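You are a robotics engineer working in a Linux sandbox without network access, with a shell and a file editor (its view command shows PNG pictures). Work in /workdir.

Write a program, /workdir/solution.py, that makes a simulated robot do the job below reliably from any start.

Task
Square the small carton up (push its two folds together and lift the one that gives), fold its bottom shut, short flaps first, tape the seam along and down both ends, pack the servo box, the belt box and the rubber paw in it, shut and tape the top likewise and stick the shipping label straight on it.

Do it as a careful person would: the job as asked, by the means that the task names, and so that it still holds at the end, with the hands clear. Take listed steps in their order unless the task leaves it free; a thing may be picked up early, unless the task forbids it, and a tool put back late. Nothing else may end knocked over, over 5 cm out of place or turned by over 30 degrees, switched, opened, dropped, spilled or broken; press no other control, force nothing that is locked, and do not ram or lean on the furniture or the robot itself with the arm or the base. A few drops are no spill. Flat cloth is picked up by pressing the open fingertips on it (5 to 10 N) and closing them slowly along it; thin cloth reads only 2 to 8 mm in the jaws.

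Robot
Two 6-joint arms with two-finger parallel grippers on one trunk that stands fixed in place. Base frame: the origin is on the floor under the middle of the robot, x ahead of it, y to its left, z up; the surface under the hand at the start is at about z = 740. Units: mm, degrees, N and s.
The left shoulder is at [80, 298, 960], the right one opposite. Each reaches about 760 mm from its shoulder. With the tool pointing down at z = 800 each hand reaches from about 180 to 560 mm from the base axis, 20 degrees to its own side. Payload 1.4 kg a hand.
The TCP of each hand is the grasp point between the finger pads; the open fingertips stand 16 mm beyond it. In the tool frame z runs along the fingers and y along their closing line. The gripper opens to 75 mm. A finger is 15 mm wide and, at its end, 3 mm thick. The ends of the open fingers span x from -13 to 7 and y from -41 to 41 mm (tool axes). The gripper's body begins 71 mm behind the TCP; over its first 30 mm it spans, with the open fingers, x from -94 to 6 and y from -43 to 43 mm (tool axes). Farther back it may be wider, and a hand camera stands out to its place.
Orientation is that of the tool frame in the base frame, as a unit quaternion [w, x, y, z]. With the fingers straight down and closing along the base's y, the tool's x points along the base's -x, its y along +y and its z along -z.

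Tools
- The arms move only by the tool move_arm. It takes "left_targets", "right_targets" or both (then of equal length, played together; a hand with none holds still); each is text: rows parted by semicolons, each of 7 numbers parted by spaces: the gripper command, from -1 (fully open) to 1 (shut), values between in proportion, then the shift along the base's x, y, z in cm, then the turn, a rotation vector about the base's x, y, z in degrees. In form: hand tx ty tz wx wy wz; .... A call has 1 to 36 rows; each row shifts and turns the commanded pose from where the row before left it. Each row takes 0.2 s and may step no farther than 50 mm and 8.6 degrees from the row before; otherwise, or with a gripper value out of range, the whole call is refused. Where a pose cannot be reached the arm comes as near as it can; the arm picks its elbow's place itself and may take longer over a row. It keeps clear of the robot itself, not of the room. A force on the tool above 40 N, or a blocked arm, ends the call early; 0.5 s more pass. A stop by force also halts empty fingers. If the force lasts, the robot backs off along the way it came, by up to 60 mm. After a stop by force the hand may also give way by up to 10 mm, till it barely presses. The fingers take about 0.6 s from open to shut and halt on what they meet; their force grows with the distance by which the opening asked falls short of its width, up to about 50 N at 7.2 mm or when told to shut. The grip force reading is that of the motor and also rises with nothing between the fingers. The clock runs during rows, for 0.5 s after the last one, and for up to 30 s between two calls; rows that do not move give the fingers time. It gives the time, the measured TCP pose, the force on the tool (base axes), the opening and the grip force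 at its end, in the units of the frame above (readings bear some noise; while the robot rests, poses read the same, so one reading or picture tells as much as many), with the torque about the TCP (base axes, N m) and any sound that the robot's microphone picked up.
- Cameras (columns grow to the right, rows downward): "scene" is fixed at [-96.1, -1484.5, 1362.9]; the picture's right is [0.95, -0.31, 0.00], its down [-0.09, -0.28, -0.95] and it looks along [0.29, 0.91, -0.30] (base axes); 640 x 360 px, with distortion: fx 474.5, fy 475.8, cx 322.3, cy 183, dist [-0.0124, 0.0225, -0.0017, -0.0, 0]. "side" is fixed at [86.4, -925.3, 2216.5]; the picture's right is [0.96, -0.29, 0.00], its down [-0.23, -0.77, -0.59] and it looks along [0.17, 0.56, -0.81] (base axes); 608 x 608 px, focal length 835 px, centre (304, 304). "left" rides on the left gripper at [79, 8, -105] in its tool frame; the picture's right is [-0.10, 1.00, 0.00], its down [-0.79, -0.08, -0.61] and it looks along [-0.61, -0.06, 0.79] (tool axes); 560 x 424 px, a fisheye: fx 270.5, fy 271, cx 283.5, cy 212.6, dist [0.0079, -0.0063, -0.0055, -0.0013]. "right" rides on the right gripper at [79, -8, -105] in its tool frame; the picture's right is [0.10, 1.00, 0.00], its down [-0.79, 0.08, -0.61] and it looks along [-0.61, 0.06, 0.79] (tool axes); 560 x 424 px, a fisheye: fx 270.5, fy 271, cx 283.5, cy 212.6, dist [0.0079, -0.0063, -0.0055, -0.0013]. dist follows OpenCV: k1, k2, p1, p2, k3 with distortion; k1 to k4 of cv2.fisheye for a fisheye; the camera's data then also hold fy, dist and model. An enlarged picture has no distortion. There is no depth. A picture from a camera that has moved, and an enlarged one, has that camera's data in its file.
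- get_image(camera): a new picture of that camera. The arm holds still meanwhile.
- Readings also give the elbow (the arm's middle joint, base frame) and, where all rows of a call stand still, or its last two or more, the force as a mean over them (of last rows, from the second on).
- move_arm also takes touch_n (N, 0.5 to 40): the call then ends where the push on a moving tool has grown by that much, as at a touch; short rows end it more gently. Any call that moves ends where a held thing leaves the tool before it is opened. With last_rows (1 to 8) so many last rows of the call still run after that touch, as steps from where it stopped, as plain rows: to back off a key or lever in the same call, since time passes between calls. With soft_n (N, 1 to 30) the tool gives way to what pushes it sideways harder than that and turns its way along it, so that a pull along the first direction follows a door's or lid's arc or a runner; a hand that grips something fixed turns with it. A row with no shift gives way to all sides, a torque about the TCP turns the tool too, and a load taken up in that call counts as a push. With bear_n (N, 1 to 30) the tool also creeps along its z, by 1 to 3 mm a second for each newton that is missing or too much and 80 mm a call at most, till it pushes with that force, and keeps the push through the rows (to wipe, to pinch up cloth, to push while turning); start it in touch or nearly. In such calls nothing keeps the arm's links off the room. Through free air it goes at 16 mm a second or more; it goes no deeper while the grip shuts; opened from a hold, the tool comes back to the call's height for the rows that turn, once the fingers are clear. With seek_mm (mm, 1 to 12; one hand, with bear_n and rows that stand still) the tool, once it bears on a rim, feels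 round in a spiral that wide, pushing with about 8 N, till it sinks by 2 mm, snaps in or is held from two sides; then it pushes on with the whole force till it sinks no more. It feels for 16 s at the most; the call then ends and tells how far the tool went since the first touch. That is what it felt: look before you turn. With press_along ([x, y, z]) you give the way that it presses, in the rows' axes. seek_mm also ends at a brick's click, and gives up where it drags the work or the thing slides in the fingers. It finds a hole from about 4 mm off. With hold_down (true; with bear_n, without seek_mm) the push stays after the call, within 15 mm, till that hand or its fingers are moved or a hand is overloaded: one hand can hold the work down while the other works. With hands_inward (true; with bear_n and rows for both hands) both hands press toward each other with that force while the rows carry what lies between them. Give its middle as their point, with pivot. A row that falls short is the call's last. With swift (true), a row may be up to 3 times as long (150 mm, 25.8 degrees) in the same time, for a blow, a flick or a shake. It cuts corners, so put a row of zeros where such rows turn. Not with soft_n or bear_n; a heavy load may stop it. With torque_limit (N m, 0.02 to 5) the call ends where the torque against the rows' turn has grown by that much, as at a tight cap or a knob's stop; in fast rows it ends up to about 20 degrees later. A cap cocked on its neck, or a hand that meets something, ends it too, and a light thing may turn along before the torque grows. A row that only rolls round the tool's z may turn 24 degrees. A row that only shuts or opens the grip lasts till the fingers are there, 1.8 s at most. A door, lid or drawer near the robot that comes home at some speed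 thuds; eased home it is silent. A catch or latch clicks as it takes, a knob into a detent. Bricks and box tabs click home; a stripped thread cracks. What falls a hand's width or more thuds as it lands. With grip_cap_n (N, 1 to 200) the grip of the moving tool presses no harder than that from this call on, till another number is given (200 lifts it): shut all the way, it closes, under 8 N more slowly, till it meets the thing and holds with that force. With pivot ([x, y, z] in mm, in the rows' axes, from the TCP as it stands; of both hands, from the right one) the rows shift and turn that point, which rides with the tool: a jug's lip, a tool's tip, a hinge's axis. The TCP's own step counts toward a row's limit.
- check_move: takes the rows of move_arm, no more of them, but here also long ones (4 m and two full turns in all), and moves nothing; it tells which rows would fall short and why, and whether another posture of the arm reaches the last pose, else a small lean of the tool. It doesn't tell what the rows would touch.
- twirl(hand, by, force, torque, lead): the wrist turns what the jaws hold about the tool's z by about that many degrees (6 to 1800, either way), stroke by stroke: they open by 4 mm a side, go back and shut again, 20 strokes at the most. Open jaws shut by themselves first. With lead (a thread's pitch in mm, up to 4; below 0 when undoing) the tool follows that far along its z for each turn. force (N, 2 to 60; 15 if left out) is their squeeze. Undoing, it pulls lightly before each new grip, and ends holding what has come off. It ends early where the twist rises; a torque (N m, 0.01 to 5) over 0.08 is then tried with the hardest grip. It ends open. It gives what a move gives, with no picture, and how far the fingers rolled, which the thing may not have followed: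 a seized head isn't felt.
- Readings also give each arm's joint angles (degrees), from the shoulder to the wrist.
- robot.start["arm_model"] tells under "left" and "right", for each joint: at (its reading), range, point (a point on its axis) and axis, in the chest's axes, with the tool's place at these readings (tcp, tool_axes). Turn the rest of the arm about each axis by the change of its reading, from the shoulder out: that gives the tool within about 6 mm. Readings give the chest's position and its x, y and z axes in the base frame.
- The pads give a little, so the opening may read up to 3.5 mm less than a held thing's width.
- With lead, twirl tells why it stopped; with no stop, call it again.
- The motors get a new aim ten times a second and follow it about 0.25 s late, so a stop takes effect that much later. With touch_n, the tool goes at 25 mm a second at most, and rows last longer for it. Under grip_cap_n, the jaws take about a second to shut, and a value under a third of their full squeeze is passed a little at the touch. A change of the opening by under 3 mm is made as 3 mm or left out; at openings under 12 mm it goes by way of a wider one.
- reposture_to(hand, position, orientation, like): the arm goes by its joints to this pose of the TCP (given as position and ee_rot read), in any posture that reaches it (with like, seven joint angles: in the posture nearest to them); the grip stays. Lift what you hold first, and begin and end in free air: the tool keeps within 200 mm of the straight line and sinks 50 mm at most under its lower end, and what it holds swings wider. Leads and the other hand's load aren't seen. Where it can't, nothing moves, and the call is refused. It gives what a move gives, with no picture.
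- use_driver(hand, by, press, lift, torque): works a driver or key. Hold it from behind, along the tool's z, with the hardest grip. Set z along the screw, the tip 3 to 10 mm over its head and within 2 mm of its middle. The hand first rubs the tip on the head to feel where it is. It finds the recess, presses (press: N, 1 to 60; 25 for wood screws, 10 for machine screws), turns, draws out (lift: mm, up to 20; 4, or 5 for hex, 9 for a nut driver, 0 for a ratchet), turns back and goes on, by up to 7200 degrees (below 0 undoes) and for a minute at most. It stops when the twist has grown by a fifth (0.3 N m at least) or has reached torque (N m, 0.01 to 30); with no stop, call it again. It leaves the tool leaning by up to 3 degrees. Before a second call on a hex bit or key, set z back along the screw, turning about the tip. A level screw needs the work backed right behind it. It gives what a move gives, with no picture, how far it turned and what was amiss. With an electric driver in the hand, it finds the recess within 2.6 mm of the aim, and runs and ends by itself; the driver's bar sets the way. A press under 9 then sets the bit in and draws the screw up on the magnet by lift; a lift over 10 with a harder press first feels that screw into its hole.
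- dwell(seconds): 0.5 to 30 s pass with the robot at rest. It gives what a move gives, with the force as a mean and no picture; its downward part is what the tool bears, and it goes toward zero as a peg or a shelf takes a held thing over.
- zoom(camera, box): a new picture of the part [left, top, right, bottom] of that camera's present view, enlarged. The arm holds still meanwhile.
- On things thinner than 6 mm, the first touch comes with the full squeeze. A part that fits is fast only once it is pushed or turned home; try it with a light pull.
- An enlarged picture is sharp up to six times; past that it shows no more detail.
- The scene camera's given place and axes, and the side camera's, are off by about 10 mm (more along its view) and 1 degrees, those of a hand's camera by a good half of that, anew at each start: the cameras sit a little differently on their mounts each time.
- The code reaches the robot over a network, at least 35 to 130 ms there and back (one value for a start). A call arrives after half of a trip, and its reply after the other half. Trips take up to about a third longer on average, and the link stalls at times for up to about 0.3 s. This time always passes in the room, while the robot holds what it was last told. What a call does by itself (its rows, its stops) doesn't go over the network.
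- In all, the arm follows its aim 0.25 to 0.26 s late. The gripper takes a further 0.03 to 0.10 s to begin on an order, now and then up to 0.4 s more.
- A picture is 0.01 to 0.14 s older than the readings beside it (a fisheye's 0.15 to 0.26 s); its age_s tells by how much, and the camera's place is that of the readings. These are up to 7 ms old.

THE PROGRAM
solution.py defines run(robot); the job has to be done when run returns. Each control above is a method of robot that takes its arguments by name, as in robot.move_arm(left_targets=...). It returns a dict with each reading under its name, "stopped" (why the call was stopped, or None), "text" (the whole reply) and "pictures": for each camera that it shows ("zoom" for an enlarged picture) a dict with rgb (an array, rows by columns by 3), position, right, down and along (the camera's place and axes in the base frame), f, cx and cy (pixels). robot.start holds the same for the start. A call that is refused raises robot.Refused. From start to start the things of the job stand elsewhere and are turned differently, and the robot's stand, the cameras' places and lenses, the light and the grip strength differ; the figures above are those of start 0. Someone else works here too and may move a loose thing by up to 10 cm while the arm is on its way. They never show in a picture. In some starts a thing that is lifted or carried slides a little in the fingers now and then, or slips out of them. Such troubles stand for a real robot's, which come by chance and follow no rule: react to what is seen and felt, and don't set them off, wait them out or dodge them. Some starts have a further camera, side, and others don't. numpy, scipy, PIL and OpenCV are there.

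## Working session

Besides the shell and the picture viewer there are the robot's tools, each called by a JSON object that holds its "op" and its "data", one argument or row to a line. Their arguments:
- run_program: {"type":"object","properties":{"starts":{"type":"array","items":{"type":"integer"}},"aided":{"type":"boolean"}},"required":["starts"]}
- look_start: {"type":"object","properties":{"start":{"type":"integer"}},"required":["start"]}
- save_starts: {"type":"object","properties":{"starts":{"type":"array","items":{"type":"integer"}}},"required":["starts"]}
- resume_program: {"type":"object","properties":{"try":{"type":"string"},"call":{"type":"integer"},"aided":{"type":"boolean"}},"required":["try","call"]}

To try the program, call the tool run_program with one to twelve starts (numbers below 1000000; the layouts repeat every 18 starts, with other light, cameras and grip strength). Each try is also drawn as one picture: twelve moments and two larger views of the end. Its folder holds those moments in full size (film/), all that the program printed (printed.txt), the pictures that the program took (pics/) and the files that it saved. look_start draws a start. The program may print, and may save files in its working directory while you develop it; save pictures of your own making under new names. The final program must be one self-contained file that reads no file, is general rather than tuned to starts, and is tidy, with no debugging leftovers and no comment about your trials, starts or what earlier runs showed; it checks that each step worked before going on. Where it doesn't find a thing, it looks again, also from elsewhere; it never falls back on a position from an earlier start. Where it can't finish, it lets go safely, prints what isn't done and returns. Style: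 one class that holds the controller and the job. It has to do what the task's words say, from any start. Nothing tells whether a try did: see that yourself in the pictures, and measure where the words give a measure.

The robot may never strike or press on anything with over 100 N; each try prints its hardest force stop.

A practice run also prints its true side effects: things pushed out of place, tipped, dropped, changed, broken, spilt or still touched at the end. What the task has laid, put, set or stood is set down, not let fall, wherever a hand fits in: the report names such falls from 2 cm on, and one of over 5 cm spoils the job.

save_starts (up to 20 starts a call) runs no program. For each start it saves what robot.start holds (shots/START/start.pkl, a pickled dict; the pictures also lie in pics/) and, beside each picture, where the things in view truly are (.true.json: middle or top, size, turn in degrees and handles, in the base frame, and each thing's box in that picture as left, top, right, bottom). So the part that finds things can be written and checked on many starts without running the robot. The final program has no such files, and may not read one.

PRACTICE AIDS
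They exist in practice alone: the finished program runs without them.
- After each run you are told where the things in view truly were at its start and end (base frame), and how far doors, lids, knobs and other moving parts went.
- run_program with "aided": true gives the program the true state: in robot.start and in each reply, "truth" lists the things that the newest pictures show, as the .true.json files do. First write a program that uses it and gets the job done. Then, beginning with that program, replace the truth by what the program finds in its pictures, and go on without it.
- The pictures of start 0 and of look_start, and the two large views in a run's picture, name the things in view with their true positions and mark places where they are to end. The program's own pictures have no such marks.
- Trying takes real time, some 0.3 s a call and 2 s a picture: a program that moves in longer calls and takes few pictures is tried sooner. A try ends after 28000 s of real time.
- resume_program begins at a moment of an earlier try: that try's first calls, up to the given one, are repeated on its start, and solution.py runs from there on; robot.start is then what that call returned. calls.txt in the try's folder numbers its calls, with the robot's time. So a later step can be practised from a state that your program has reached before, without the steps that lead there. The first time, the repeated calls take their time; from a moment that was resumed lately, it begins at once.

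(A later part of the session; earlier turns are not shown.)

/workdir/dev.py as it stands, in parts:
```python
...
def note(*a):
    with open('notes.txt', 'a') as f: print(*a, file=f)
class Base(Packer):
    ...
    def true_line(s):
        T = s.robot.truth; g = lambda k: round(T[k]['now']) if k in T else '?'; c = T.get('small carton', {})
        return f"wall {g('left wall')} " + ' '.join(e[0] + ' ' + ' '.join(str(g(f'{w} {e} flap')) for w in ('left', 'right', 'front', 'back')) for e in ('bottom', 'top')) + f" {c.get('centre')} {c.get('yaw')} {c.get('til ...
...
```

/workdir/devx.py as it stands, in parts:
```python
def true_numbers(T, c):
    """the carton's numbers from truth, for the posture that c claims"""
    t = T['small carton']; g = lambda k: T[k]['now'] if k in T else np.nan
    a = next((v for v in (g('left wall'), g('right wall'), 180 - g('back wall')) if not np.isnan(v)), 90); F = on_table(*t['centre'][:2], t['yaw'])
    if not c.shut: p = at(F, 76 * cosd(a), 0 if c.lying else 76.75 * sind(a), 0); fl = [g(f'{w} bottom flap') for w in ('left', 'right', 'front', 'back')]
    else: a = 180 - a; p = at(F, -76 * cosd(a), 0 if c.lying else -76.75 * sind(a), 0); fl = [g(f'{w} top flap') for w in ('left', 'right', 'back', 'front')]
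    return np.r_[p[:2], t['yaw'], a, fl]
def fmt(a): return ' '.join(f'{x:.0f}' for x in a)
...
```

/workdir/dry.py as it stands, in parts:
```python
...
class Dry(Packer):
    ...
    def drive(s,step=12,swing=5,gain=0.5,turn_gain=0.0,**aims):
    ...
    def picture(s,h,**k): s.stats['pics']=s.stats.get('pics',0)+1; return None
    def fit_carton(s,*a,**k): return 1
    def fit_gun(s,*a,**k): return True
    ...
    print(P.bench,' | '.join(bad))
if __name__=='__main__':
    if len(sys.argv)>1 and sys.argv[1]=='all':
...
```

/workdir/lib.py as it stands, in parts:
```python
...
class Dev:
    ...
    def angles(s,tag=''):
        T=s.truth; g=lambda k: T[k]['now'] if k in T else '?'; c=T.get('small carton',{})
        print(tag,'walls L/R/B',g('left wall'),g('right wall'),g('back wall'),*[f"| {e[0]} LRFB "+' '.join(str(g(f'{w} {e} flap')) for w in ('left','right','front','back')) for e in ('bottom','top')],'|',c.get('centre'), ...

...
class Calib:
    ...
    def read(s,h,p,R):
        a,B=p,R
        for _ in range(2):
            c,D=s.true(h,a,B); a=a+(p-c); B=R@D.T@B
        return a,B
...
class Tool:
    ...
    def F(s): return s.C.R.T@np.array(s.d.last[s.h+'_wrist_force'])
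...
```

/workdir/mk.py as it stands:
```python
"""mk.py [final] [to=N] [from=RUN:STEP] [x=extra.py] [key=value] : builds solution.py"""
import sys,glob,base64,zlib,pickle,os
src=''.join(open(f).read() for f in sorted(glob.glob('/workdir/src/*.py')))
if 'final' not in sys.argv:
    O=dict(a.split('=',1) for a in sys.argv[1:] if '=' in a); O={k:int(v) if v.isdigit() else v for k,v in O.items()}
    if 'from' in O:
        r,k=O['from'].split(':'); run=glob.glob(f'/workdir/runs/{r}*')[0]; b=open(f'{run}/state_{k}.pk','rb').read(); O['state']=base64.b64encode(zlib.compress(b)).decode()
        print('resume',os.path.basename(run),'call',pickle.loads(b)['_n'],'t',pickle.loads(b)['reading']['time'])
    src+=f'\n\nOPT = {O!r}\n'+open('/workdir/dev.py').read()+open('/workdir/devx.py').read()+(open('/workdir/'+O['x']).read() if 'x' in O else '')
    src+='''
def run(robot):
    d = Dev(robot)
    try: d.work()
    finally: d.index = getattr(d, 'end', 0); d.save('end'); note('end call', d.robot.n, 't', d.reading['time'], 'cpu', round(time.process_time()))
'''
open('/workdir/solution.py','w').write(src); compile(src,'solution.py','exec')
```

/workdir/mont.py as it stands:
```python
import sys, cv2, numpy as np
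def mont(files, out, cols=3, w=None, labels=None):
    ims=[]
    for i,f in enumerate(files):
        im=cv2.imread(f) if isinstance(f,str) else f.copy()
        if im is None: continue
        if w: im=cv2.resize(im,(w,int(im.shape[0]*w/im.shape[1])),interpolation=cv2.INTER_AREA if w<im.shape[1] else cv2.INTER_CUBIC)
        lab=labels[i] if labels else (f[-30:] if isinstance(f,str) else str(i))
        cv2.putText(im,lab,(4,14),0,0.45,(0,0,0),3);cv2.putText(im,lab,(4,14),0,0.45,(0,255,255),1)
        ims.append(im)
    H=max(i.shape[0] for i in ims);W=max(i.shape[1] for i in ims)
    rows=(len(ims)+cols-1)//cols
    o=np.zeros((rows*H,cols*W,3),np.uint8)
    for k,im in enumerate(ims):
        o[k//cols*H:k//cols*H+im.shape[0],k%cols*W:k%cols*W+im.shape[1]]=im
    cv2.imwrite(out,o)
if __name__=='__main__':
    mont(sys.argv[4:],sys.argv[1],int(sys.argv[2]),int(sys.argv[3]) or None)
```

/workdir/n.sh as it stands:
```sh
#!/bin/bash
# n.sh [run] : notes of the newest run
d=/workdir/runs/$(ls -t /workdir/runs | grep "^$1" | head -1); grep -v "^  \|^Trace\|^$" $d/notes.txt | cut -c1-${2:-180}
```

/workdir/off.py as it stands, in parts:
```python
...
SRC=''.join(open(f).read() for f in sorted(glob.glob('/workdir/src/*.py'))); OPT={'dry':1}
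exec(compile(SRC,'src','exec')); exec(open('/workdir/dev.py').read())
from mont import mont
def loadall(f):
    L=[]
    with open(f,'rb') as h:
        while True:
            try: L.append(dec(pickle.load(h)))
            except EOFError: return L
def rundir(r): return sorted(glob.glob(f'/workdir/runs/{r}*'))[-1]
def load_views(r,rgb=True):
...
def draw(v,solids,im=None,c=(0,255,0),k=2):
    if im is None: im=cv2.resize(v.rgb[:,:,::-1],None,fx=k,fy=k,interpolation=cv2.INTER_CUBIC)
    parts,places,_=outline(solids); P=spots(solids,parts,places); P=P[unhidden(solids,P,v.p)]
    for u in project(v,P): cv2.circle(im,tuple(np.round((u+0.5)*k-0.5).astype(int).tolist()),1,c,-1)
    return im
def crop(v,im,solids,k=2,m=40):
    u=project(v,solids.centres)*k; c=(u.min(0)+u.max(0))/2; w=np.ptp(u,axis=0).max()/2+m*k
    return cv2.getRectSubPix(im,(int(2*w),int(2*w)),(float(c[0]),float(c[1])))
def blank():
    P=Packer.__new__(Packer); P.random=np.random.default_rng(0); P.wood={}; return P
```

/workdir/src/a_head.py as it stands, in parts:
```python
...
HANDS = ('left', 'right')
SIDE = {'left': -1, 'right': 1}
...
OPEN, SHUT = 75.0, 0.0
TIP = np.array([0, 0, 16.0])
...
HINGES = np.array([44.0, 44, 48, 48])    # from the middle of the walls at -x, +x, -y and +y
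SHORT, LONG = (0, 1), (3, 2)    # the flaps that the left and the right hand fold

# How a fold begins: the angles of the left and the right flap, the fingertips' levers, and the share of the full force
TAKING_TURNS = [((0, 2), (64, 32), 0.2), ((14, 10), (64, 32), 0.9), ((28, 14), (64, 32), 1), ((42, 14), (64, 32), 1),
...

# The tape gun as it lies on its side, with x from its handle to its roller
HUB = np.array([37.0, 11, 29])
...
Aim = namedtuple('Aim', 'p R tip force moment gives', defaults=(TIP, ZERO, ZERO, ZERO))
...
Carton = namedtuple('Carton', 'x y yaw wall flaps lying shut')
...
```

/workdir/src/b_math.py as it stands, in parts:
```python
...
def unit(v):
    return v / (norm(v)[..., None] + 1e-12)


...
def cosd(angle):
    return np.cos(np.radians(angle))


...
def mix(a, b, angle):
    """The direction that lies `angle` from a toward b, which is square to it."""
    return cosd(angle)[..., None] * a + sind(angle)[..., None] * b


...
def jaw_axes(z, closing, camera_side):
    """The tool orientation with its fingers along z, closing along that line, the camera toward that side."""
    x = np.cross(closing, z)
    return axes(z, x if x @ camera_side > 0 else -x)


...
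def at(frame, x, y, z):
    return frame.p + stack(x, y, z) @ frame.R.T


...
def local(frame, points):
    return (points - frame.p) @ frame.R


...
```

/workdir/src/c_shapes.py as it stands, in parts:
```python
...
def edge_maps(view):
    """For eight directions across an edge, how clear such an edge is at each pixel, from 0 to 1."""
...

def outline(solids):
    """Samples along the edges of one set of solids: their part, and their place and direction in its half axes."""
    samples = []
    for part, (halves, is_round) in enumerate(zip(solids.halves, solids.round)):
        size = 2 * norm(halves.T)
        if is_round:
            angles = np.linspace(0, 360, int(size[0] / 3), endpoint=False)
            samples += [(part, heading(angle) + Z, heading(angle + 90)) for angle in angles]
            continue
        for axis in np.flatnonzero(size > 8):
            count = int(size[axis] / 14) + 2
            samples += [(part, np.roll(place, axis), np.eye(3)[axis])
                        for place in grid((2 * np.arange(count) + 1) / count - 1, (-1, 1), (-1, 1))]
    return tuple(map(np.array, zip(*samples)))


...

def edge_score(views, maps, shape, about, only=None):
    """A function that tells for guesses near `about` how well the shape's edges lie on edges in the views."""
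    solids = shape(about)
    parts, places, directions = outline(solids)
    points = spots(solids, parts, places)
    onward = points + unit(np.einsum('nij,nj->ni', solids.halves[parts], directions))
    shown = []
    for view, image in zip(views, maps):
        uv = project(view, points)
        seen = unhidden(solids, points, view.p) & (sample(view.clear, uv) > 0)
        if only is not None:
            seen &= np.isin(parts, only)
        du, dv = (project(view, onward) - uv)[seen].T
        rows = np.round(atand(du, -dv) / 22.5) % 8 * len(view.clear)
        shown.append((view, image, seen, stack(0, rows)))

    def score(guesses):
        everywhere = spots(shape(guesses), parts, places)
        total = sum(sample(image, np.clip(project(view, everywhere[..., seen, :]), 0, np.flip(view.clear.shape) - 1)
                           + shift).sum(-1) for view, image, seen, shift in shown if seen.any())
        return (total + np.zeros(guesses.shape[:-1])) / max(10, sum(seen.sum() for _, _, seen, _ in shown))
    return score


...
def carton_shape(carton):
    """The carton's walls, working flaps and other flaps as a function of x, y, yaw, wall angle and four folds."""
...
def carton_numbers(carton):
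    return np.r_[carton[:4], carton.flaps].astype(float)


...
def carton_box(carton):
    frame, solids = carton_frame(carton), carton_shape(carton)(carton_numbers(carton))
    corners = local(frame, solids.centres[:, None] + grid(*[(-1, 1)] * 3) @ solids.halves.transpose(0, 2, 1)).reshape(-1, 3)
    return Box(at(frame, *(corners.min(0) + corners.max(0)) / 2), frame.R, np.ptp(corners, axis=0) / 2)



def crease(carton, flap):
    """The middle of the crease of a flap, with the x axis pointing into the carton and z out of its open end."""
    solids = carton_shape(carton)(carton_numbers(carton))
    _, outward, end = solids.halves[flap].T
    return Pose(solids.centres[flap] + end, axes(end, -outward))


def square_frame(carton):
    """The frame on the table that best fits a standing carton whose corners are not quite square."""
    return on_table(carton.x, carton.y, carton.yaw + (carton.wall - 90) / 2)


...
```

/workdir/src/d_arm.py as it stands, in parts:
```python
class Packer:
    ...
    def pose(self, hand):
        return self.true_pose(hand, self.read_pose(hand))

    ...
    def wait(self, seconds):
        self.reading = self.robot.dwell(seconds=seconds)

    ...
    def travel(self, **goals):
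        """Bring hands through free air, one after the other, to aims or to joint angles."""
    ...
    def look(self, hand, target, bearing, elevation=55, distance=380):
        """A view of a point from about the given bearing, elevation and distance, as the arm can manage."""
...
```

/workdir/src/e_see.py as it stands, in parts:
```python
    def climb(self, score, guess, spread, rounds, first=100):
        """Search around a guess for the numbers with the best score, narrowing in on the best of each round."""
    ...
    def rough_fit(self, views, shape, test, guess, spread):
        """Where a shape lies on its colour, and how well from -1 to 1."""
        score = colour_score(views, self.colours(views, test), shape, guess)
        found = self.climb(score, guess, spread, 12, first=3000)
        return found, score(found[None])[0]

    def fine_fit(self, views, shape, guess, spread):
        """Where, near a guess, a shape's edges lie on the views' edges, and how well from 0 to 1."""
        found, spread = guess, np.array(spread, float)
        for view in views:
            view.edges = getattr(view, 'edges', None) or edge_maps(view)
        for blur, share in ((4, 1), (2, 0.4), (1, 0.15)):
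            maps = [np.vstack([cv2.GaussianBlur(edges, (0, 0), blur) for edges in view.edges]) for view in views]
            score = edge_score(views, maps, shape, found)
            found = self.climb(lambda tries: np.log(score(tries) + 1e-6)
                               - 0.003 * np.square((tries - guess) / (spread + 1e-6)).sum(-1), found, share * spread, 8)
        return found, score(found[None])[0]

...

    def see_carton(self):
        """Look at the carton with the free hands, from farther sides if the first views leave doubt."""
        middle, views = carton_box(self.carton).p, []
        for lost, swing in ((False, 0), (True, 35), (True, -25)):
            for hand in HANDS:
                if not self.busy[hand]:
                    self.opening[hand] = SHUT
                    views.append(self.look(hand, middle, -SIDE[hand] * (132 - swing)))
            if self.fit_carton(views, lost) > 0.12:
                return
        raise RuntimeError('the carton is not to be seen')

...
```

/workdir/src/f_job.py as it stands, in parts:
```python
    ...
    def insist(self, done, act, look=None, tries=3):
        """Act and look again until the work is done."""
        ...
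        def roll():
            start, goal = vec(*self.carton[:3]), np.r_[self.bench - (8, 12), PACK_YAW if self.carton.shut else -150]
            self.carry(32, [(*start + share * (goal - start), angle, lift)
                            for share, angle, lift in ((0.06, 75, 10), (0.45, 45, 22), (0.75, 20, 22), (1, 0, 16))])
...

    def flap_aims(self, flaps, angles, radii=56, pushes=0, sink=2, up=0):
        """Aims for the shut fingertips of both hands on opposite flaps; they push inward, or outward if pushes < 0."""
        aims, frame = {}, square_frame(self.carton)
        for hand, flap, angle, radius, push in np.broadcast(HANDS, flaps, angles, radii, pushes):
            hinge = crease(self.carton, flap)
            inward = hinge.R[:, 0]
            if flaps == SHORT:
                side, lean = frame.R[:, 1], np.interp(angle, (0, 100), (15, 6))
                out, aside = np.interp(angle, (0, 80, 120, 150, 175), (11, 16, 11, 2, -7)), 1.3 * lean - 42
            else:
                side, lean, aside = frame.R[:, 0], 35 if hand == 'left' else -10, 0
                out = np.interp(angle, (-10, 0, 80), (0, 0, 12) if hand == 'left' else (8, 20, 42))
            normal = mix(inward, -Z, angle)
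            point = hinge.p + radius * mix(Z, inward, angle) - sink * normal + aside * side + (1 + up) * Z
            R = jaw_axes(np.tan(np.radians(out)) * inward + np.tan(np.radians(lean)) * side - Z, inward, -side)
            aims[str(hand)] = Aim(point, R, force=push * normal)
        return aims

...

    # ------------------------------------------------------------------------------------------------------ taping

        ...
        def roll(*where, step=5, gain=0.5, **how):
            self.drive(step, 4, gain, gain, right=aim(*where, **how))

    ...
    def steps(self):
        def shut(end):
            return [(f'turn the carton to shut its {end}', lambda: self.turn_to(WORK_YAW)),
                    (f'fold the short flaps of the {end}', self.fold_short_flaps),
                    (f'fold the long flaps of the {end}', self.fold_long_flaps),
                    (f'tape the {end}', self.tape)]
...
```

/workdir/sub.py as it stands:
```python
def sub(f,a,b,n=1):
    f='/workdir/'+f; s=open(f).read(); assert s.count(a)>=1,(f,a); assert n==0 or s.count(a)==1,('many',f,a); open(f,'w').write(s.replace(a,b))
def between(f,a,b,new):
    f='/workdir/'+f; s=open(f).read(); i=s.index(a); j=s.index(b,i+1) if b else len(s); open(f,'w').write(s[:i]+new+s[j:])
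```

```bash
cd /workdir && ./n.sh 063 220| cut -c1-190 | head -34;  grep bend runs/063_start2/moves.txt | head -32 | cut -c1-150
```

```text
== 7 fold the long flaps of the bottom call 235 t 468.5 cpu 0
wall 87 b 98 101 -2 4 t 0 0 0 1 [370.0, -178.0, 864.0] -45.0 89
>> (0, 2) (64, 32) l -1 81 232 F -4 2 -3 | r 2 -76 205 F 3 2 1 | back wa 1 77 127 back bo 2 73 213 front b -2 -80 210
wall 87 b 98 101 3 12 t 0 0 0 1 [372.0, -177.0, 864.0] -44.0 87
>> (14, 10) (64, 32) l -1 66 235 F 6 6 3 | r 2 -72 204 F 1 -3 1 | back wa -1 79 132 back bo 1 66 217 front b -0 -77 210
wall 87 b 98 101 9 24 t 0 0 4 1 [369.0, -180.0, 864.0] -44.0 87
>> (28, 14) (64, 32) l -0 52 230 F 2 7 3 | r 2 -72 204 F 3 -4 3 | back wa -0 75 131 back bo 0 56 213 front b -0 -77 210
wall 88 b 98 101 8 38 t 0 0 6 1 [367.0, -181.0, 864.0] -46.0 90
>> (42, 14) (64, 32) l 2 42 219 F 0 7 3 | r 1 -72 203 F 4 -3 3 | back wa 3 73 125 back bo 3 50 203 front b -2 -75 210
wall 87 b 98 101 8 55 t 0 0 5 1 [365.0, -181.0, 864.0] -46.0 90
>> (54, 12) (64, 32) l 1 28 208 F 4 7 4 | r -1 -73 203 F 0 -4 1 | back wa 3 72 124 back bo 3 40 194 front b -3 -77 210
wall 87 b 98 101 6 65 t 0 0 4 0 [363.0, -181.0, 864.0] -47.0 90
>> (66, 10) (64, 32) l 1 22 199 F -2 4 3 | r -2 -76 204 F 0 -5 -1 | back wa 3 70 124 back bo 3 35 188 front b -4 -80 210
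wall 87 b 98 101 3 47 t 0 0 1 0 [362.0, -182.0, 864.0] -47.0 90
>> (40, 0) (32, 64) l 5 38 210 F 0 2 2 | r -3 -78 238 F -1 -3 -2 | back wa 3 68 124 back bo 3 41 198 front b -4 -82 210
wall 88 b 98 101 12 64 t 0 0 1 2 [366.0, -181.0, 866.0] -47.0 91
>> (50, 14) (32, 64) l 3 32 196 F 2 3 6 | r -1 -61 239 F 0 -4 1 | back wa 3 72 124 back bo 3 38 189 front b -2 -72 211
wall 88 b 98 101 19 69 t 0 0 0 8 [372.0, -176.0, 864.0] -47.0 90
>> (52, 28) (32, 64) l 2 37 191 F 2 3 4 | r -1 -46 232 F 2 -4 5 | back wa 3 80 123 back bo 3 45 185 front b -1 -60 208
wall 87 b 98 101 14 70 t 0 0 0 8 [380.0, -166.0, 872.0] -45.0 93
>> (52, 42) (32, 64) l -1 52 193 F -2 1 2 | r -1 -43 213 F 1 -3 3 | back wa -1 92 123 back bo -1 59 186 front b -4 -48 216
wall 87 b 98 101 10 70 t 0 0 0 8 [390.0, -155.0, 885.0] -45.0 99
>> (48, 56) (32, 64) l -2 65 198 F -6 3 -1 | r -3 -29 204 F -2 -8 1 | back wa -2 106 120 back bo -1 79 186 front b -5 -27 228
wall 87 b 98 101 6 38 t 0 0 0 2 [389.0, -156.0, 892.0] -45.0 102
>> (42, 42) (54, 56) l -2 26 212 F -6 -1 -2 | r 1 -24 228 F -0 -1 -1 | back wa -2 103 121 back bo -1 96 202 front b -5 -27 236
wall 87 b 98 101 6 38 t 0 0 0 3 [409.0, -157.0, 889.0] -37.0 100
>> 60 56 l -15 14 184 F 0 0 2 | r 2 -23 196 F 2 2 0 | back wa -7 116 122 back bo -5 106 203 front b 7 -16 233
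wall 87 b 98 101 6 38 t 0 0 0 2 [404.0, -147.0, 864.0] -43.0 90
>> 75 56 l -10 23 172 F -4 -0 -1 | r -3 -29 178 F 2 1 0 | back wa -2 123 124 back bo -1 99 202 front b -0 -27 210
wall 87 b 98 101 6 38 t 0 0 0 2 [404.0, -147.0, 864.0] -43.0 90
>> 87 56 l -2 31 172 F -7 -1 -2 | r -4 -29 172 F 0 1 2 | back wa -2 123 124 back bo -1 99 202 front b -0 -27 210
280   carton 0.24 guess 426 -119 -46 89 97 102 46 46 fit 451 -92 -49 95 97 101 31 34 true 459 -93 -43 87 98 101 6 38 z 864 0.4s
wall 87 b 98 101 6 38 t 0 0 0 2 [404.0, -147.0, 864.0] -43.0 90
>> (0, 2) (64, 32) l -1 71 234 F 1 -0 1 | r 7 -70 205 F 0 1 0 | back wa -2 123 124 back bo -1 99 202 front b -0 -27 210
239 bend | l at 484 -63 972 miss -0 -2 5 lag -1 -0 2 0 0 0 F -1 4 -3 w 0.0 | r at 372 -173 945 miss -3 1 0 lag -3 0 -2 0 0 0 F 3 -1 1 w 0.0 
241 bend | l at 473 -73 975 miss -1 -3 0 lag -2 -2 2 0 0 0 F 8 -0 3 w 0.0 | r at 375 -171 944 miss -2 1 1 lag -4 1 -1 0 0 0 F -2 -3 1 w 0.0 
243 bend | l at 467 -79 972 miss -6 -7 -1 lag -4 -5 1 0 0 0 F 7 2 4 w 0.0 | r at 375 -171 944 miss -1 3 1 lag -5 2 -1 0 0 0 F -1 -3 3 w 0.0 
244 bend | l at 465 -82 971 miss -3 -5 -1 lag -6 -8 1 0 0 0 F 9 1 4 w 0.0 | r at 375 -171 944 miss -1 2 1 lag -5 3 -0 0 0 0 F -2 -5 2 w 0.0 
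245 bend | l at 463 -83 970 miss -2 -3 0 lag -7 -9 1 0 0 0 F 6 4 3 w 0.0 | r at 375 -170 944 miss -1 2 1 lag -5 5 0 0 0 0 F -1 -5 3 w 0.0 
247 bend | l at 457 -92 959 miss -5 -4 3 lag -10 -11 2 0 0 0 F 5 4 3 w 0.0 | r at 374 -169 943 miss -0 1 1 lag -5 5 1 0 0 0 F 0 -5 3 w 0.0 
249 bend | l at 447 -101 948 miss -2 -1 5 lag -11 -12 5 0 0 0 F 8 1 4 w 0.0 | r at 373 -169 943 miss 1 0 1 lag -5 5 1 0 0 0 F -3 -3 1 w 0.0 
251 bend | l at 442 -104 939 miss -2 -2 2 lag -12 -13 6 0 0 0 F 2 4 3 w 0.0 | r at 370 -170 944 miss 3 0 1 lag -4 5 2 0 0 0 F -4 -4 -1 w 0.0 
253 bend | l at 456 -96 950 miss 12 17 -11 lag -6 -5 0 0 0 0 F 1 1 2 w 0.0 | r at 368 -171 978 miss 1 -3 -1 lag -3 4 1 0 0 0 F -3 -1 -2 w 0.0 
255 bend | l at 451 -100 936 miss 14 17 -1 lag 1 4 -1 0 0 0 F 4 1 6 w 0.0 | r at 381 -161 979 miss -1 -2 -4 lag -4 3 -0 0 0 0 F -3 -3 1 w 0.0 
257 bend | l at 454 -95 931 miss 10 12 3 lag 6 10 1 0 0 0 F 4 1 4 w 0.0 | r at 392 -151 972 miss -2 -2 -2 lag -5 2 -1 0 0 0 F -2 -4 5 w 0.0 
259 bend | l at 463 -82 933 miss 2 -1 2 lag 7 9 2 0 0 0 F -1 2 2 w 0.0 | r at 394 -148 953 miss 6 5 9 lag -2 5 3 0 0 0 F -2 -3 3 w 0.0 
261 bend | l at 469 -75 937 miss -4 -7 -1 lag 5 5 1 0 0 0 F 2 2 1 w 0.0 | r at 397 -144 938 miss 11 8 13 lag 4 9 10 0 0 0 F -3 -4 4 w 0.0 
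262 bend | l at 471 -73 937 miss -6 -9 -1 lag 2 1 1 0 0 0 F 1 5 1 w 0.0 | r at 400 -141 940 miss 8 5 11 lag 7 11 15 0 0 0 F -6 -4 2 w 0.0 
263 bend | l at 471 -73 938 miss -6 -9 -2 lag -1 -4 -0 0 0 0 F -2 6 -1 w 0.0 | r at 403 -137 944 miss 4 1 7 lag 10 12 18 0 0 0 F -7 -4 1 w 0.0 
265 bend | l at 443 -99 952 miss 13 9 3 lag 6 1 1 0 0 0 F -5 4 -2 w 0.0 | r at 409 -137 968 miss -13 -10 -12 lag 3 7 13 0 0 0 F -1 -0 -1 w 0.0 
267 bend | l at 426 -99 924 miss 22 -0 19 lag 17 0 11 0 0 0 F 0 -0 2 w 0.0 | r at 410 -137 936 miss -6 -2 6 lag -0 6 16 0 0 0 F 2 0 0 w 0.0 
269 bend | l at 436 -97 912 miss 7 -7 17 lag 21 -3 19 0 0 0 F -3 2 -1 w 0.0 | r at 403 -137 918 miss 6 2 11 lag 3 7 21 0 0 0 F 2 -0 0 w 0.0 
271 bend | l at 447 -97 912 miss -6 -9 6 lag 18 -8 22 0 0 0 F -5 5 -2 w 0.0 | r at 402 -136 912 miss 8 3 6 lag 6 8 24 0 0 0 F 1 0 2 w 0.0 
284 bend | l at 501 -42 974 miss 4 7 3 lag 1 4 1 0 0 0 F 0 -1 1 w 0.0 | r at 405 -144 945 miss -8 -3 0 lag -6 -1 -2 0 0 0 F 1 1 0 w 0.0 
286 bend | l at 466 -62 973 miss 27 17 3 lag 15 13 2 0 0 0 F 2 -2 0 w 0.0 | r at 419 -138 949 miss -18 -6 -5 lag -15 -4 -5 0 0 0 F 1 1 0 w 0.0 
288 bend | l at 462 -62 964 miss 20 7 6 lag 25 16 5 0 0 0 F -7 4 -3 w 0.0 | r at 412 -138 947 miss -11 -5 -2 lag -21 -7 -6 0 0 0 F 2 1 0 w 0.0 
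290 bend | l at 465 -61 953 miss 8 -3 9 lag 25 15 10 0 0 0 F 1 -1 0 w 0.0 | r at 404 -142 945 miss -2 -1 -0 lag -22 -7 -6 0 0 0 F 3 1 0 w 0.0 
292 bend | l at 463 -62 938 miss 3 -8 14 lag 25 11 17 0 0 0 F -4 3 -1 w 0.0 | r at 398 -144 944 miss 3 1 1 lag -20 -7 -5 0 0 0 F -1 1 -1 w 0.0 
294 bend | l at 462 -62 938 miss -1 -12 3 lag 24 5 18 0 0 0 F 1 1 1 w 0.0 | r at 392 -146 944 miss 8 2 1 lag -17 -6 -5 0 0 0 F -2 0 -2 w 0.0 
295 bend | l at 463 -67 937 miss -3 -7 4 lag 23 2 20 0 0 0 F -5 4 -1 w 0.0 | r at 395 -145 946 miss 5 1 -1 lag -14 -6 -6 0 0 0 F -3 0 0 w 0.0 
297 bend | l at 500 -56 963 miss -11 7 -24 lag 18 5 8 0 0 0 F -2 2 -2 w 0.0 | r at 390 -149 977 miss 6 1 0 lag -11 -5 -5 0 0 0 F -3 -0 -2 w 0.0 
298 bend | l at 499 -55 947 miss -9 6 -8 lag 13 8 4 0 0 0 F 4 -4 2 w 0.0 | r at 392 -149 976 miss 4 1 1 lag -10 -5 -5 0 0 0 F -3 -1 -1 w 0.0 
299 bend | l at 494 -51 943 miss -4 3 -5 lag 11 9 2 0 0 0 F 6 -5 3 w 0.0 | r at 394 -149 977 miss 2 1 0 lag -8 -4 -5 0 0 0 F -3 1 -2 w 0.0 
301 bend | l at 456 -50 913 miss 30 -2 23 lag 25 8 13 0 0 0 F 2 -1 0 w 0.0 | r at 424 -135 984 miss -17 -3 -8 lag -17 -6 -9 0 0 0 F -0 -1 1 w 0.0 
303 bend | l at 466 -54 917 miss 20 2 17 lag 25 9 22 0 0 0 F -5 4 -2 w 0.0 | r at 423 -131 961 miss -4 2 10 lag -19 -4 -4 0 0 0 F 4 -1 1 w 0.0 
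305 bend | l at 471 -55 930 miss 15 3 4 lag 25 11 24 0 0 0 F -4 3 -2 w 0.0 | r at 423 -125 950 miss 6 5 12 lag -16 -2 2 0 0 0 F 3 -1 1 w 0.0 
```

```bash
cd /workdir && python3 - <<'E'
from sub import *
sub('src/c_shapes.py','''def edge_score(views, maps, shape, about, only=None):
    """A function that tells for guesses near `about` how well the shape's edges lie on edges in the views."""''','''def edge_score(views, maps, shape, about):
    """A function that tells for guesses near `about` how well the shape's edges lie on edges in the views.

    Also returns on how many samples it is based.
    """''')
sub('src/c_shapes.py','''        if only is not None:
            seen &= np.isin(parts, only)
''','')
sub('src/c_shapes.py','''
    def score(guesses):
        everywhere''','''    count = max(10, sum(seen.sum() for _, _, seen, _ in shown))

    def score(guesses):
        everywhere''')
sub('src/c_shapes.py','''/ max(10, sum(seen.sum() for _, _, seen, _ in shown))
    return score
''','''/ count
    return score, count
''')
sub('src/c_shapes.py','''def outline(solids):''','''def blurred_edges(views, blur):
    for view in views:
        view.edges = getattr(view, 'edges', None) or edge_maps(view)
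    return [np.vstack([cv2.GaussianBlur(edges, (0, 0), blur) for edges in view.edges]) for view in views]


def outline(solids):''')
between('src/e_see.py','''        for view in views:
            view.edges''','''            found = self.climb(lambda''','''        for blur, share in ((4, 1), (2, 0.4), (1, 0.15)):
            score = edge_score(views, blurred_edges(views, blur), shape, found)[0]
''')
E
cat > t2.py <<'E'
exec(open('off.py').read())
from concurrent.futures import ProcessPoolExecutor
def cases(runs):
    for r in runs:
        V={v.n:v for v in load_views(r)}
        for f in loadall(rundir(r)+'/fits.pk'):
            if not f['before'].lying and all(n in V for n in f['views']): yield r,f,[V[n] for n in f['views']]
if __name__=='__main__':
  P=blank()
  for r,f,views in cases(sys.argv[1:]):
    if f['score']<0.12 or len(views)<2: continue
    c=f['after']; tr=true_numbers(f['truth'],c); shape=carton_shape(c); g=carton_numbers(c); maps=blurred_edges(views,1.5); t=time.time()
    A=np.arange(-28,113,4); out=[]
    for k in range(4):
        E=[]
        for a in A:
            h=g.copy(); h[4+k]=a; s,n=edge_score(views,maps,shape,h); E.append((s(h[None])[0],n))
        E=np.array(E); out.append(' '.join(f"{A[(E[:,1]*(E[:,0]-b)).argmax()]:3d}" for b in (0.04,0.08,0.12)))
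    print(r,f['views'],f"{f['score']:.2f} true {fmt(tr[4:])} fit {fmt(g[4:])} | "+' | '.join(out),f'{time.time()-t:.1f}')
E
python3 t2.py 059 060 061 063
```

```text
Traceback (most recent call last):
  File "/workdir/t2.py", line 12, in <module>
    c=f['after']; tr=true_numbers(f['truth'],c); shape=carton_shape(c); g=carton_numbers(c); maps=blurred_edges(views,1.5); t=time.time()
                     ^^^^^^^^^^^^
NameError: name 'true_numbers' is not defined
```

```bash
cd /workdir && sed -i "s|exec(open('/workdir/dev.py').read())|exec(open('/workdir/dev.py').read()); exec(open('/workdir/devx.py').read())|" off.py && python3 t2.py 059 060 061 063
```

```text
059 [148, 150] 0.24 true 1 -1 0 0 fit 3 2 -0 3 |   4   4   4 |   0   0   0 |   0   0   0 |   0   0   4 2.3
060 [164, 166] 0.23 true 1 1 0 0 fit 3 4 1 5 |   4   4   4 |   4   4   4 |   0   0   0 |   0   0   0 2.4
060 [178, 180] 0.23 true 1 0 0 0 fit 3 4 2 1 |   4   4   4 |   4   4   4 |   0   0   0 |   0   0   0 2.3
060 [215, 217] 0.28 true 98 99 -10 -1 fit 97 100 -10 -3 |  96  96  96 | -12 104 100 | -12 -12  -8 |  -4  -4  -4 2.3
060 [234, 236, 238, 240] 0.24 true 98 99 38 5 fit 97 98 40 44 | 100 100 100 |   4   4  96 |  40  40  40 |   4   4   4 3.2
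060 [254, 256] 0.26 true 98 99 29 4 fit 96 100 28 44 |  96  96  96 |  -4  -4 100 |  28  28  28 |   4   4   4 2.2
060 [296, 298, 300, 302] 0.18 true 98 99 29 2 fit 93 96 84 93 |   0   0   4 | -16  96  96 |  32  28  28 |   0   0   0 3.3
060 [345, 347] 0.15 true 98 99 28 -7 fit 89 93 93 94 |  -4  -4  -4 |  -8  -8  -8 |   0   0  96 | -28   4  92 2.2
061 [232, 234] 0.28 true 98 101 -5 -1 fit 97 102 -5 -2 |  96  96  96 | 104 104 104 |  -4  -4  -4 |   0   0   0 2.3
061 [262, 264, 266, 268] 0.25 true 98 101 34 5 fit 96 99 36 48 |  96  96  96 |  -4   4 100 |  36  36  36 |   4   4   4 3.2
061 [290, 292] 0.23 true 98 101 42 9 fit 97 101 43 50 | -24 -24  96 |   4   4   4 |  40  40  40 |   8   8   8 2.2
061 [310, 312] 0.25 true 98 100 33 9 fit 95 101 34 56 |  96  96  96 |   4   4 100 |  32  32  32 |  16  16  16 2.2
061 [323, 325] 0.24 true 98 100 34 9 fit 96 100 33 60 |  16  16  96 |   0   0 100 |  36  36  36 |   8   8   8 2.2
063 [278, 280] 0.24 true 98 101 6 38 fit 97 101 31 34 |  96  96  96 |  -8  -8 100 |  28  28  28 |  32  32  32 2.2
063 [323, 325] 0.22 true 98 101 6 38 fit 97 103 48 36 |  96  96  96 |   0 104 104 |  20  24  24 |  36  36  36 2.2
063 [368, 370] 0.25 true 98 100 6 38 fit 98 103 39 38 |  96  96  96 |  -4  -4 104 |   8   8   8 |  36  36  40 2.2
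```

```bash
cd /workdir && cat > t3.py <<'E'
exec(open('t2.py').read().split("if __name__")[0])
ims=[]
want=[(a.split(':')[0],int(a.split(':')[1])) for a in sys.argv[1:]]
for r,f,views in cases(sorted({w[0] for w in want})):
    if (r,f['views'][-1]) in want:
        c=f['after']; S=carton_shape(c)(carton_numbers(c))
        for v in views: ims.append(cv2.resize(crop(v,draw(v,S),S),(600,600)))
while len(ims)%2: ims.append(0*ims[0])
cv2.imwrite('v/a.png',np.vstack([np.hstack(ims[i:i+2]) for i in range(0,len(ims),2)]))
E
python3 t3.py 063:280 061:292
```

```text
(no output)
```

View /workdir/v/a.png

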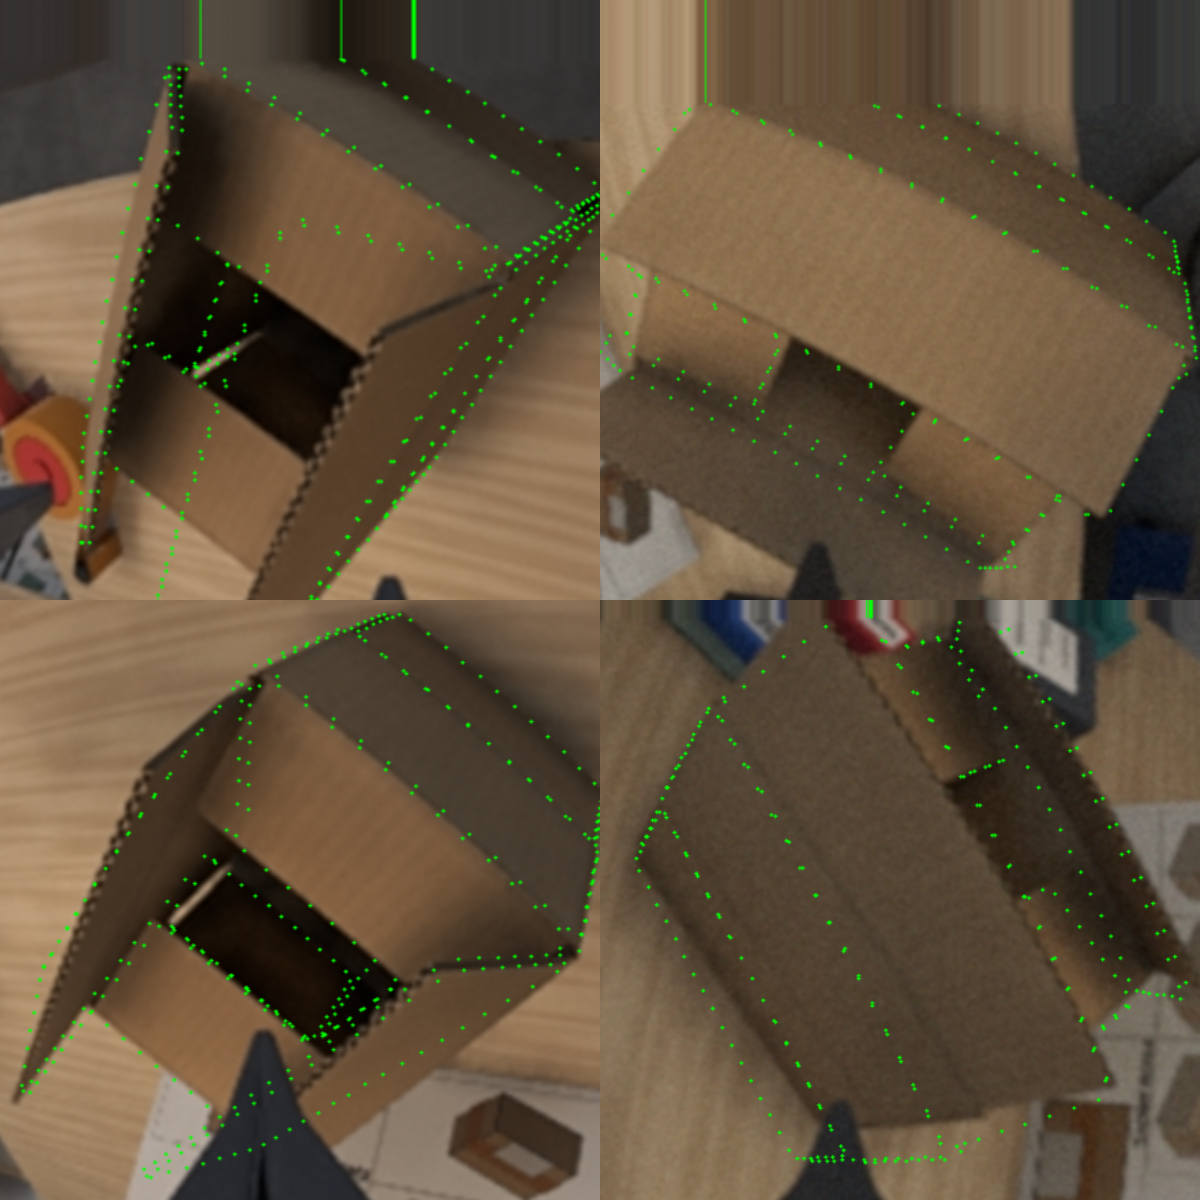

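```bash
cd /workdir && python3 - <<'E'
from sub import *
between('src/e_see.py','    def fit_carton(','    def see_carton(','''    def scan_flaps(self, views, shape, numbers):
        """Try each flap at every angle. A flap that the views say little about stays as expected."""
        maps = blurred_edges(views, 1.5)

        def evidence(guess):
            score, count = edge_score(views, maps, shape, guess)
            return count * (score(guess[None])[0] - 0.13) - np.minimum(np.abs(guess[4:] - self.carton.flaps) / 6, 3).sum()
        for flap in LONG + SHORT:
            tries = np.tile(numbers, (29, 1))
            tries[1:, 4 + flap] = np.arange(-25, 111, 5)
            numbers = max(tries, key=evidence)
        return numbers

    def fit_carton(self, views, lost=False):
        """Fit the carton to views, near what is expected of it or, if it is lost, anywhere around. Tells the score."""
        shape, guess = carton_shape(self.carton), carton_numbers(self.carton)
        flat = self.carton.wall < 5
        if lost:
            guess = self.rough_fit(views, shape, looks_card, guess, [70, 70, 15] + [0] * 5)[0]
        for _ in range(3):
            found, score = self.fine_fit(views, shape, guess, [12, 12, 5] + [0 if flat else 5] * 5)
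            guess = found if self.carton.lying else self.scan_flaps(views, shape, found)
            if np.abs(guess - found).max() < 8:
                break
        if score > 0.12:
            self.carton = Carton(*found[:4], found[4:], *self.carton[5:])
        return score

''')
sub('src/e_see.py','''        middle, views = carton_box(self.carton).p, []
''','''        box, views = carton_box(self.carton), []
''')
sub('src/e_see.py','self.look(hand, middle, -SIDE[hand] * (132 - swing))','self.look(hand, at(box, 0, 0, 0.4 * box.half[2]), -SIDE[hand] * (132 - swing))')
between('src/a_head.py','# How a fold begins','# The tape gun as it lies','')
sub('src/a_head.py','''SHORT, LONG = (0, 1), (3, 2)''','''CREASE_MOMENTS = (300.0, 300, 420, 420)    # N mm
SHORT, LONG = (0, 1), (3, 2)''')
between('src/f_job.py','    def flap_aims(','    # ------------------------------------------------------------------------------------------------------ taping','''    def flap_aims(self, flaps, angles, radii=56, pushes=0, sinks=2, ups=0):
        """Aims for the shut fingertips of both hands on opposite flaps; they push inward, or outward if pushes < 0."""
        aims, frame = {}, square_frame(self.carton)
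        for hand, (flap, angle, radius, push, sink, up) in zip(HANDS, np.broadcast(flaps, angles, radii, pushes, sinks, ups)):
            hinge = crease(self.carton, flap)
            inward = hinge.R[:, 0]
            if flaps == SHORT:
                side, lean = frame.R[:, 1], np.interp(angle, (0, 100), (15, 6))
                out, aside = np.interp(angle, (0, 80, 120, 150, 175), (11, 16, 11, 2, -7)), 1.3 * lean - 42
            else:
                side, lean, aside = frame.R[:, 0], 35 if hand == 'left' else -10, 0
                out = np.interp(angle, (-10, 0, 80), (0, 0, 12) if hand == 'left' else (8, 20, 30))
            normal = mix(inward, -Z, angle)
            point = hinge.p + radius * mix(Z, inward, angle) - sink * normal + aside * side + (1 + up) * Z
            R = jaw_axes(np.tan(np.radians(out)) * inward + np.tan(np.radians(lean)) * side - Z, inward, -side)
            aims[hand] = Aim(point, R, force=push * normal)
        return aims

    def bend(self, flaps, angles, radii, pushes, sinks=2):
        """Push two flaps to angles, and harder while a hand falls short."""
        aims = self.flap_aims(flaps, angles, radii, pushes, sinks)
        for _ in range(3):
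            if max(miss @ unit(aims[hand].force) for hand, miss in self.drive(**aims).items()) < 5:
                return

    def leave_flaps(self, flaps, angles, radii, rest):
        """Let flaps spring back through the angles, take the hands away, and expect the flaps to rest at `rest`."""
        for angle in angles:
            self.lag = {hand: lag / 2 for hand, lag in self.lag.items()}
            self.drive(gain=0, **self.flap_aims(flaps, angle, radii, sinks=12))
        self.drive(15, gain=0, **self.flap_aims(flaps, angles[-1], radii, sinks=25, ups=100 - np.array(radii)))
        folds = self.carton.flaps.copy()
        folds[list(flaps)] = rest
        self.carton = self.carton._replace(flaps=folds)

    def spread(self):
        """Bend the long flaps outward, so that the short ones pass between them."""
        self.opening = {hand: SHUT for hand in HANDS}
        self.travel(**self.flap_aims(LONG, 26, 46, sinks=-5, ups=55))
        for angle, push in ((26, 0), (5, 0), (-10, -5), (-20, -6.5), (-28, -6.5)):
            self.bend(LONG, angle, 46, push, -5)
        self.drive(gain=0, **self.flap_aims(LONG, 8, 46, sinks=-5))
        self.drive(15, gain=0, **self.flap_aims(LONG, 8, 46, sinks=-5, ups=60))
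        self.carton = self.carton._replace(flaps=np.r_[self.carton.flaps[:2], -5, -5])

    def fold(self, flaps, which):
        """Fold one of two opposite flaps down.

        The carton is too light to stay put meanwhile, so the other hand backs it up: low on the other flap
        while that is still stiff, else on the wall below it.
        """
        def pair(folding, backing):
            return np.roll([folding, backing], which)
        now, other = self.carton.flaps[np.roll(flaps, which)]
        brace, low = (12, 32) if other < 15 else (0, -12)
        radii, start, push = pair(62, low), pair(now - 22, 0), CREASE_MOMENTS[flaps[which]] / 62
        self.opening = {hand: SHUT for hand in HANDS}
        self.travel(**self.flap_aims(flaps, start, radii, sinks=pair(2, 26), ups=pair(50, 100 - low)))
        self.drive(gain=0.7, **self.flap_aims(flaps, start, radii, sinks=pair(2, 20)))
        self.bend(flaps, pair(now, 0), radii, 1)
        for angle in np.linspace(now, 87, 2 + int(80 - now) // 14)[1:]:
            self.bend(flaps, pair(angle, brace * min(1, 1.6 * cosd(angle))), radii, pair(push, push * cosd(angle)))
        self.wait(3)
        self.leave_flaps(flaps, [pair(angle, 0) for angle in (65, 42)], radii, pair(48, other))

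    def overfold(self):
        """Fold both short flaps far into the carton, so that they spring back no farther than to level."""
        start = self.carton.flaps[:2].min()
        self.opening = {hand: SHUT for hand in HANDS}
        self.travel(**self.flap_aims(SHORT, start - 18, 48, ups=50))
        self.drive(gain=0.7, **self.flap_aims(SHORT, start - 18, 48))
        for angle in [*np.linspace(start + 8, 150, 7), 162, 172]:
            self.bend(SHORT, angle, 48, np.interp(angle - start, (0, 40), (1, 6)) * np.interp(angle, (90, 120), (0.9, 0.7)))
        self.wait(3)
        self.leave_flaps(SHORT, (150, 130, 110, 85, 60), 48, 98)

    def fold_pair(self, flaps):
        for which, flap in enumerate(flaps):
            self.insist(lambda: self.carton.flaps[flap] > 36, lambda: self.fold(flaps, which))

    def fold_short_flaps(self):
        self.spread()
        self.fold_pair(SHORT)
        self.insist(lambda: self.carton.flaps[:2].min() > 88, self.overfold)

''')
sub('src/f_job.py','self.fold_long_flaps)','lambda: self.fold_pair(LONG))')
E
python3 dry.py all "[(425,-70),(430,-115),(405,-110),(465,-60)]" | cut -c1-400
cat > x1.py <<'E'
class Dev(Dev):
    def bend(s, flaps, angles, radii, pushes, sink=2):
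        super().bend(flaps, angles, radii, pushes, sink)
        if np.ravel(radii).min() > 0: return
        s.picture('left'); F = square_frame(s.carton)
        note('>>', fmt(angles), *[f"{h[0]} {fmt(local(F, at(s.pose(h), *TIP)))} F {fmt(F.R.T @ s.reading[h + '_wrist_force'])} |" for h in HANDS], s.true_line())
E
python3 mk.py from=060:6 to=8 x=x1.py
```

```text
[425. -70.] 3:arms 34 | 4:rlean -4 | 5:rlean -4 | 6:rlean -14 | 8:arms 6 | 9:rlean -10 | 13:rlean -4 | 15:arms 5
[ 430. -115.] 3:rlean -4 arms 35 | 4:rlean -4 | 5:rlean -2 | 6:rlean -14 llean -2 | 8:arms 6 | 9:rlean -12 arms 27 | 13:rlean -4 | 15:arms 5
[ 405. -110.] 3:arms 37 | 4:rlean -4 | 6:rlean -12 | 8:arms 6 | 9:rlean -10 | 15:arms 5
[465. -60.] 3:rlean -4 arms 30 | 4:rlean -6 | 5:rlean -8 | 6:rlean -20 | 8:llean -6 arms 6 | 9:rlean -14 | 13:rlean -12 | 15:arms 5
resume 060_start2 call 181 t 387.7
```

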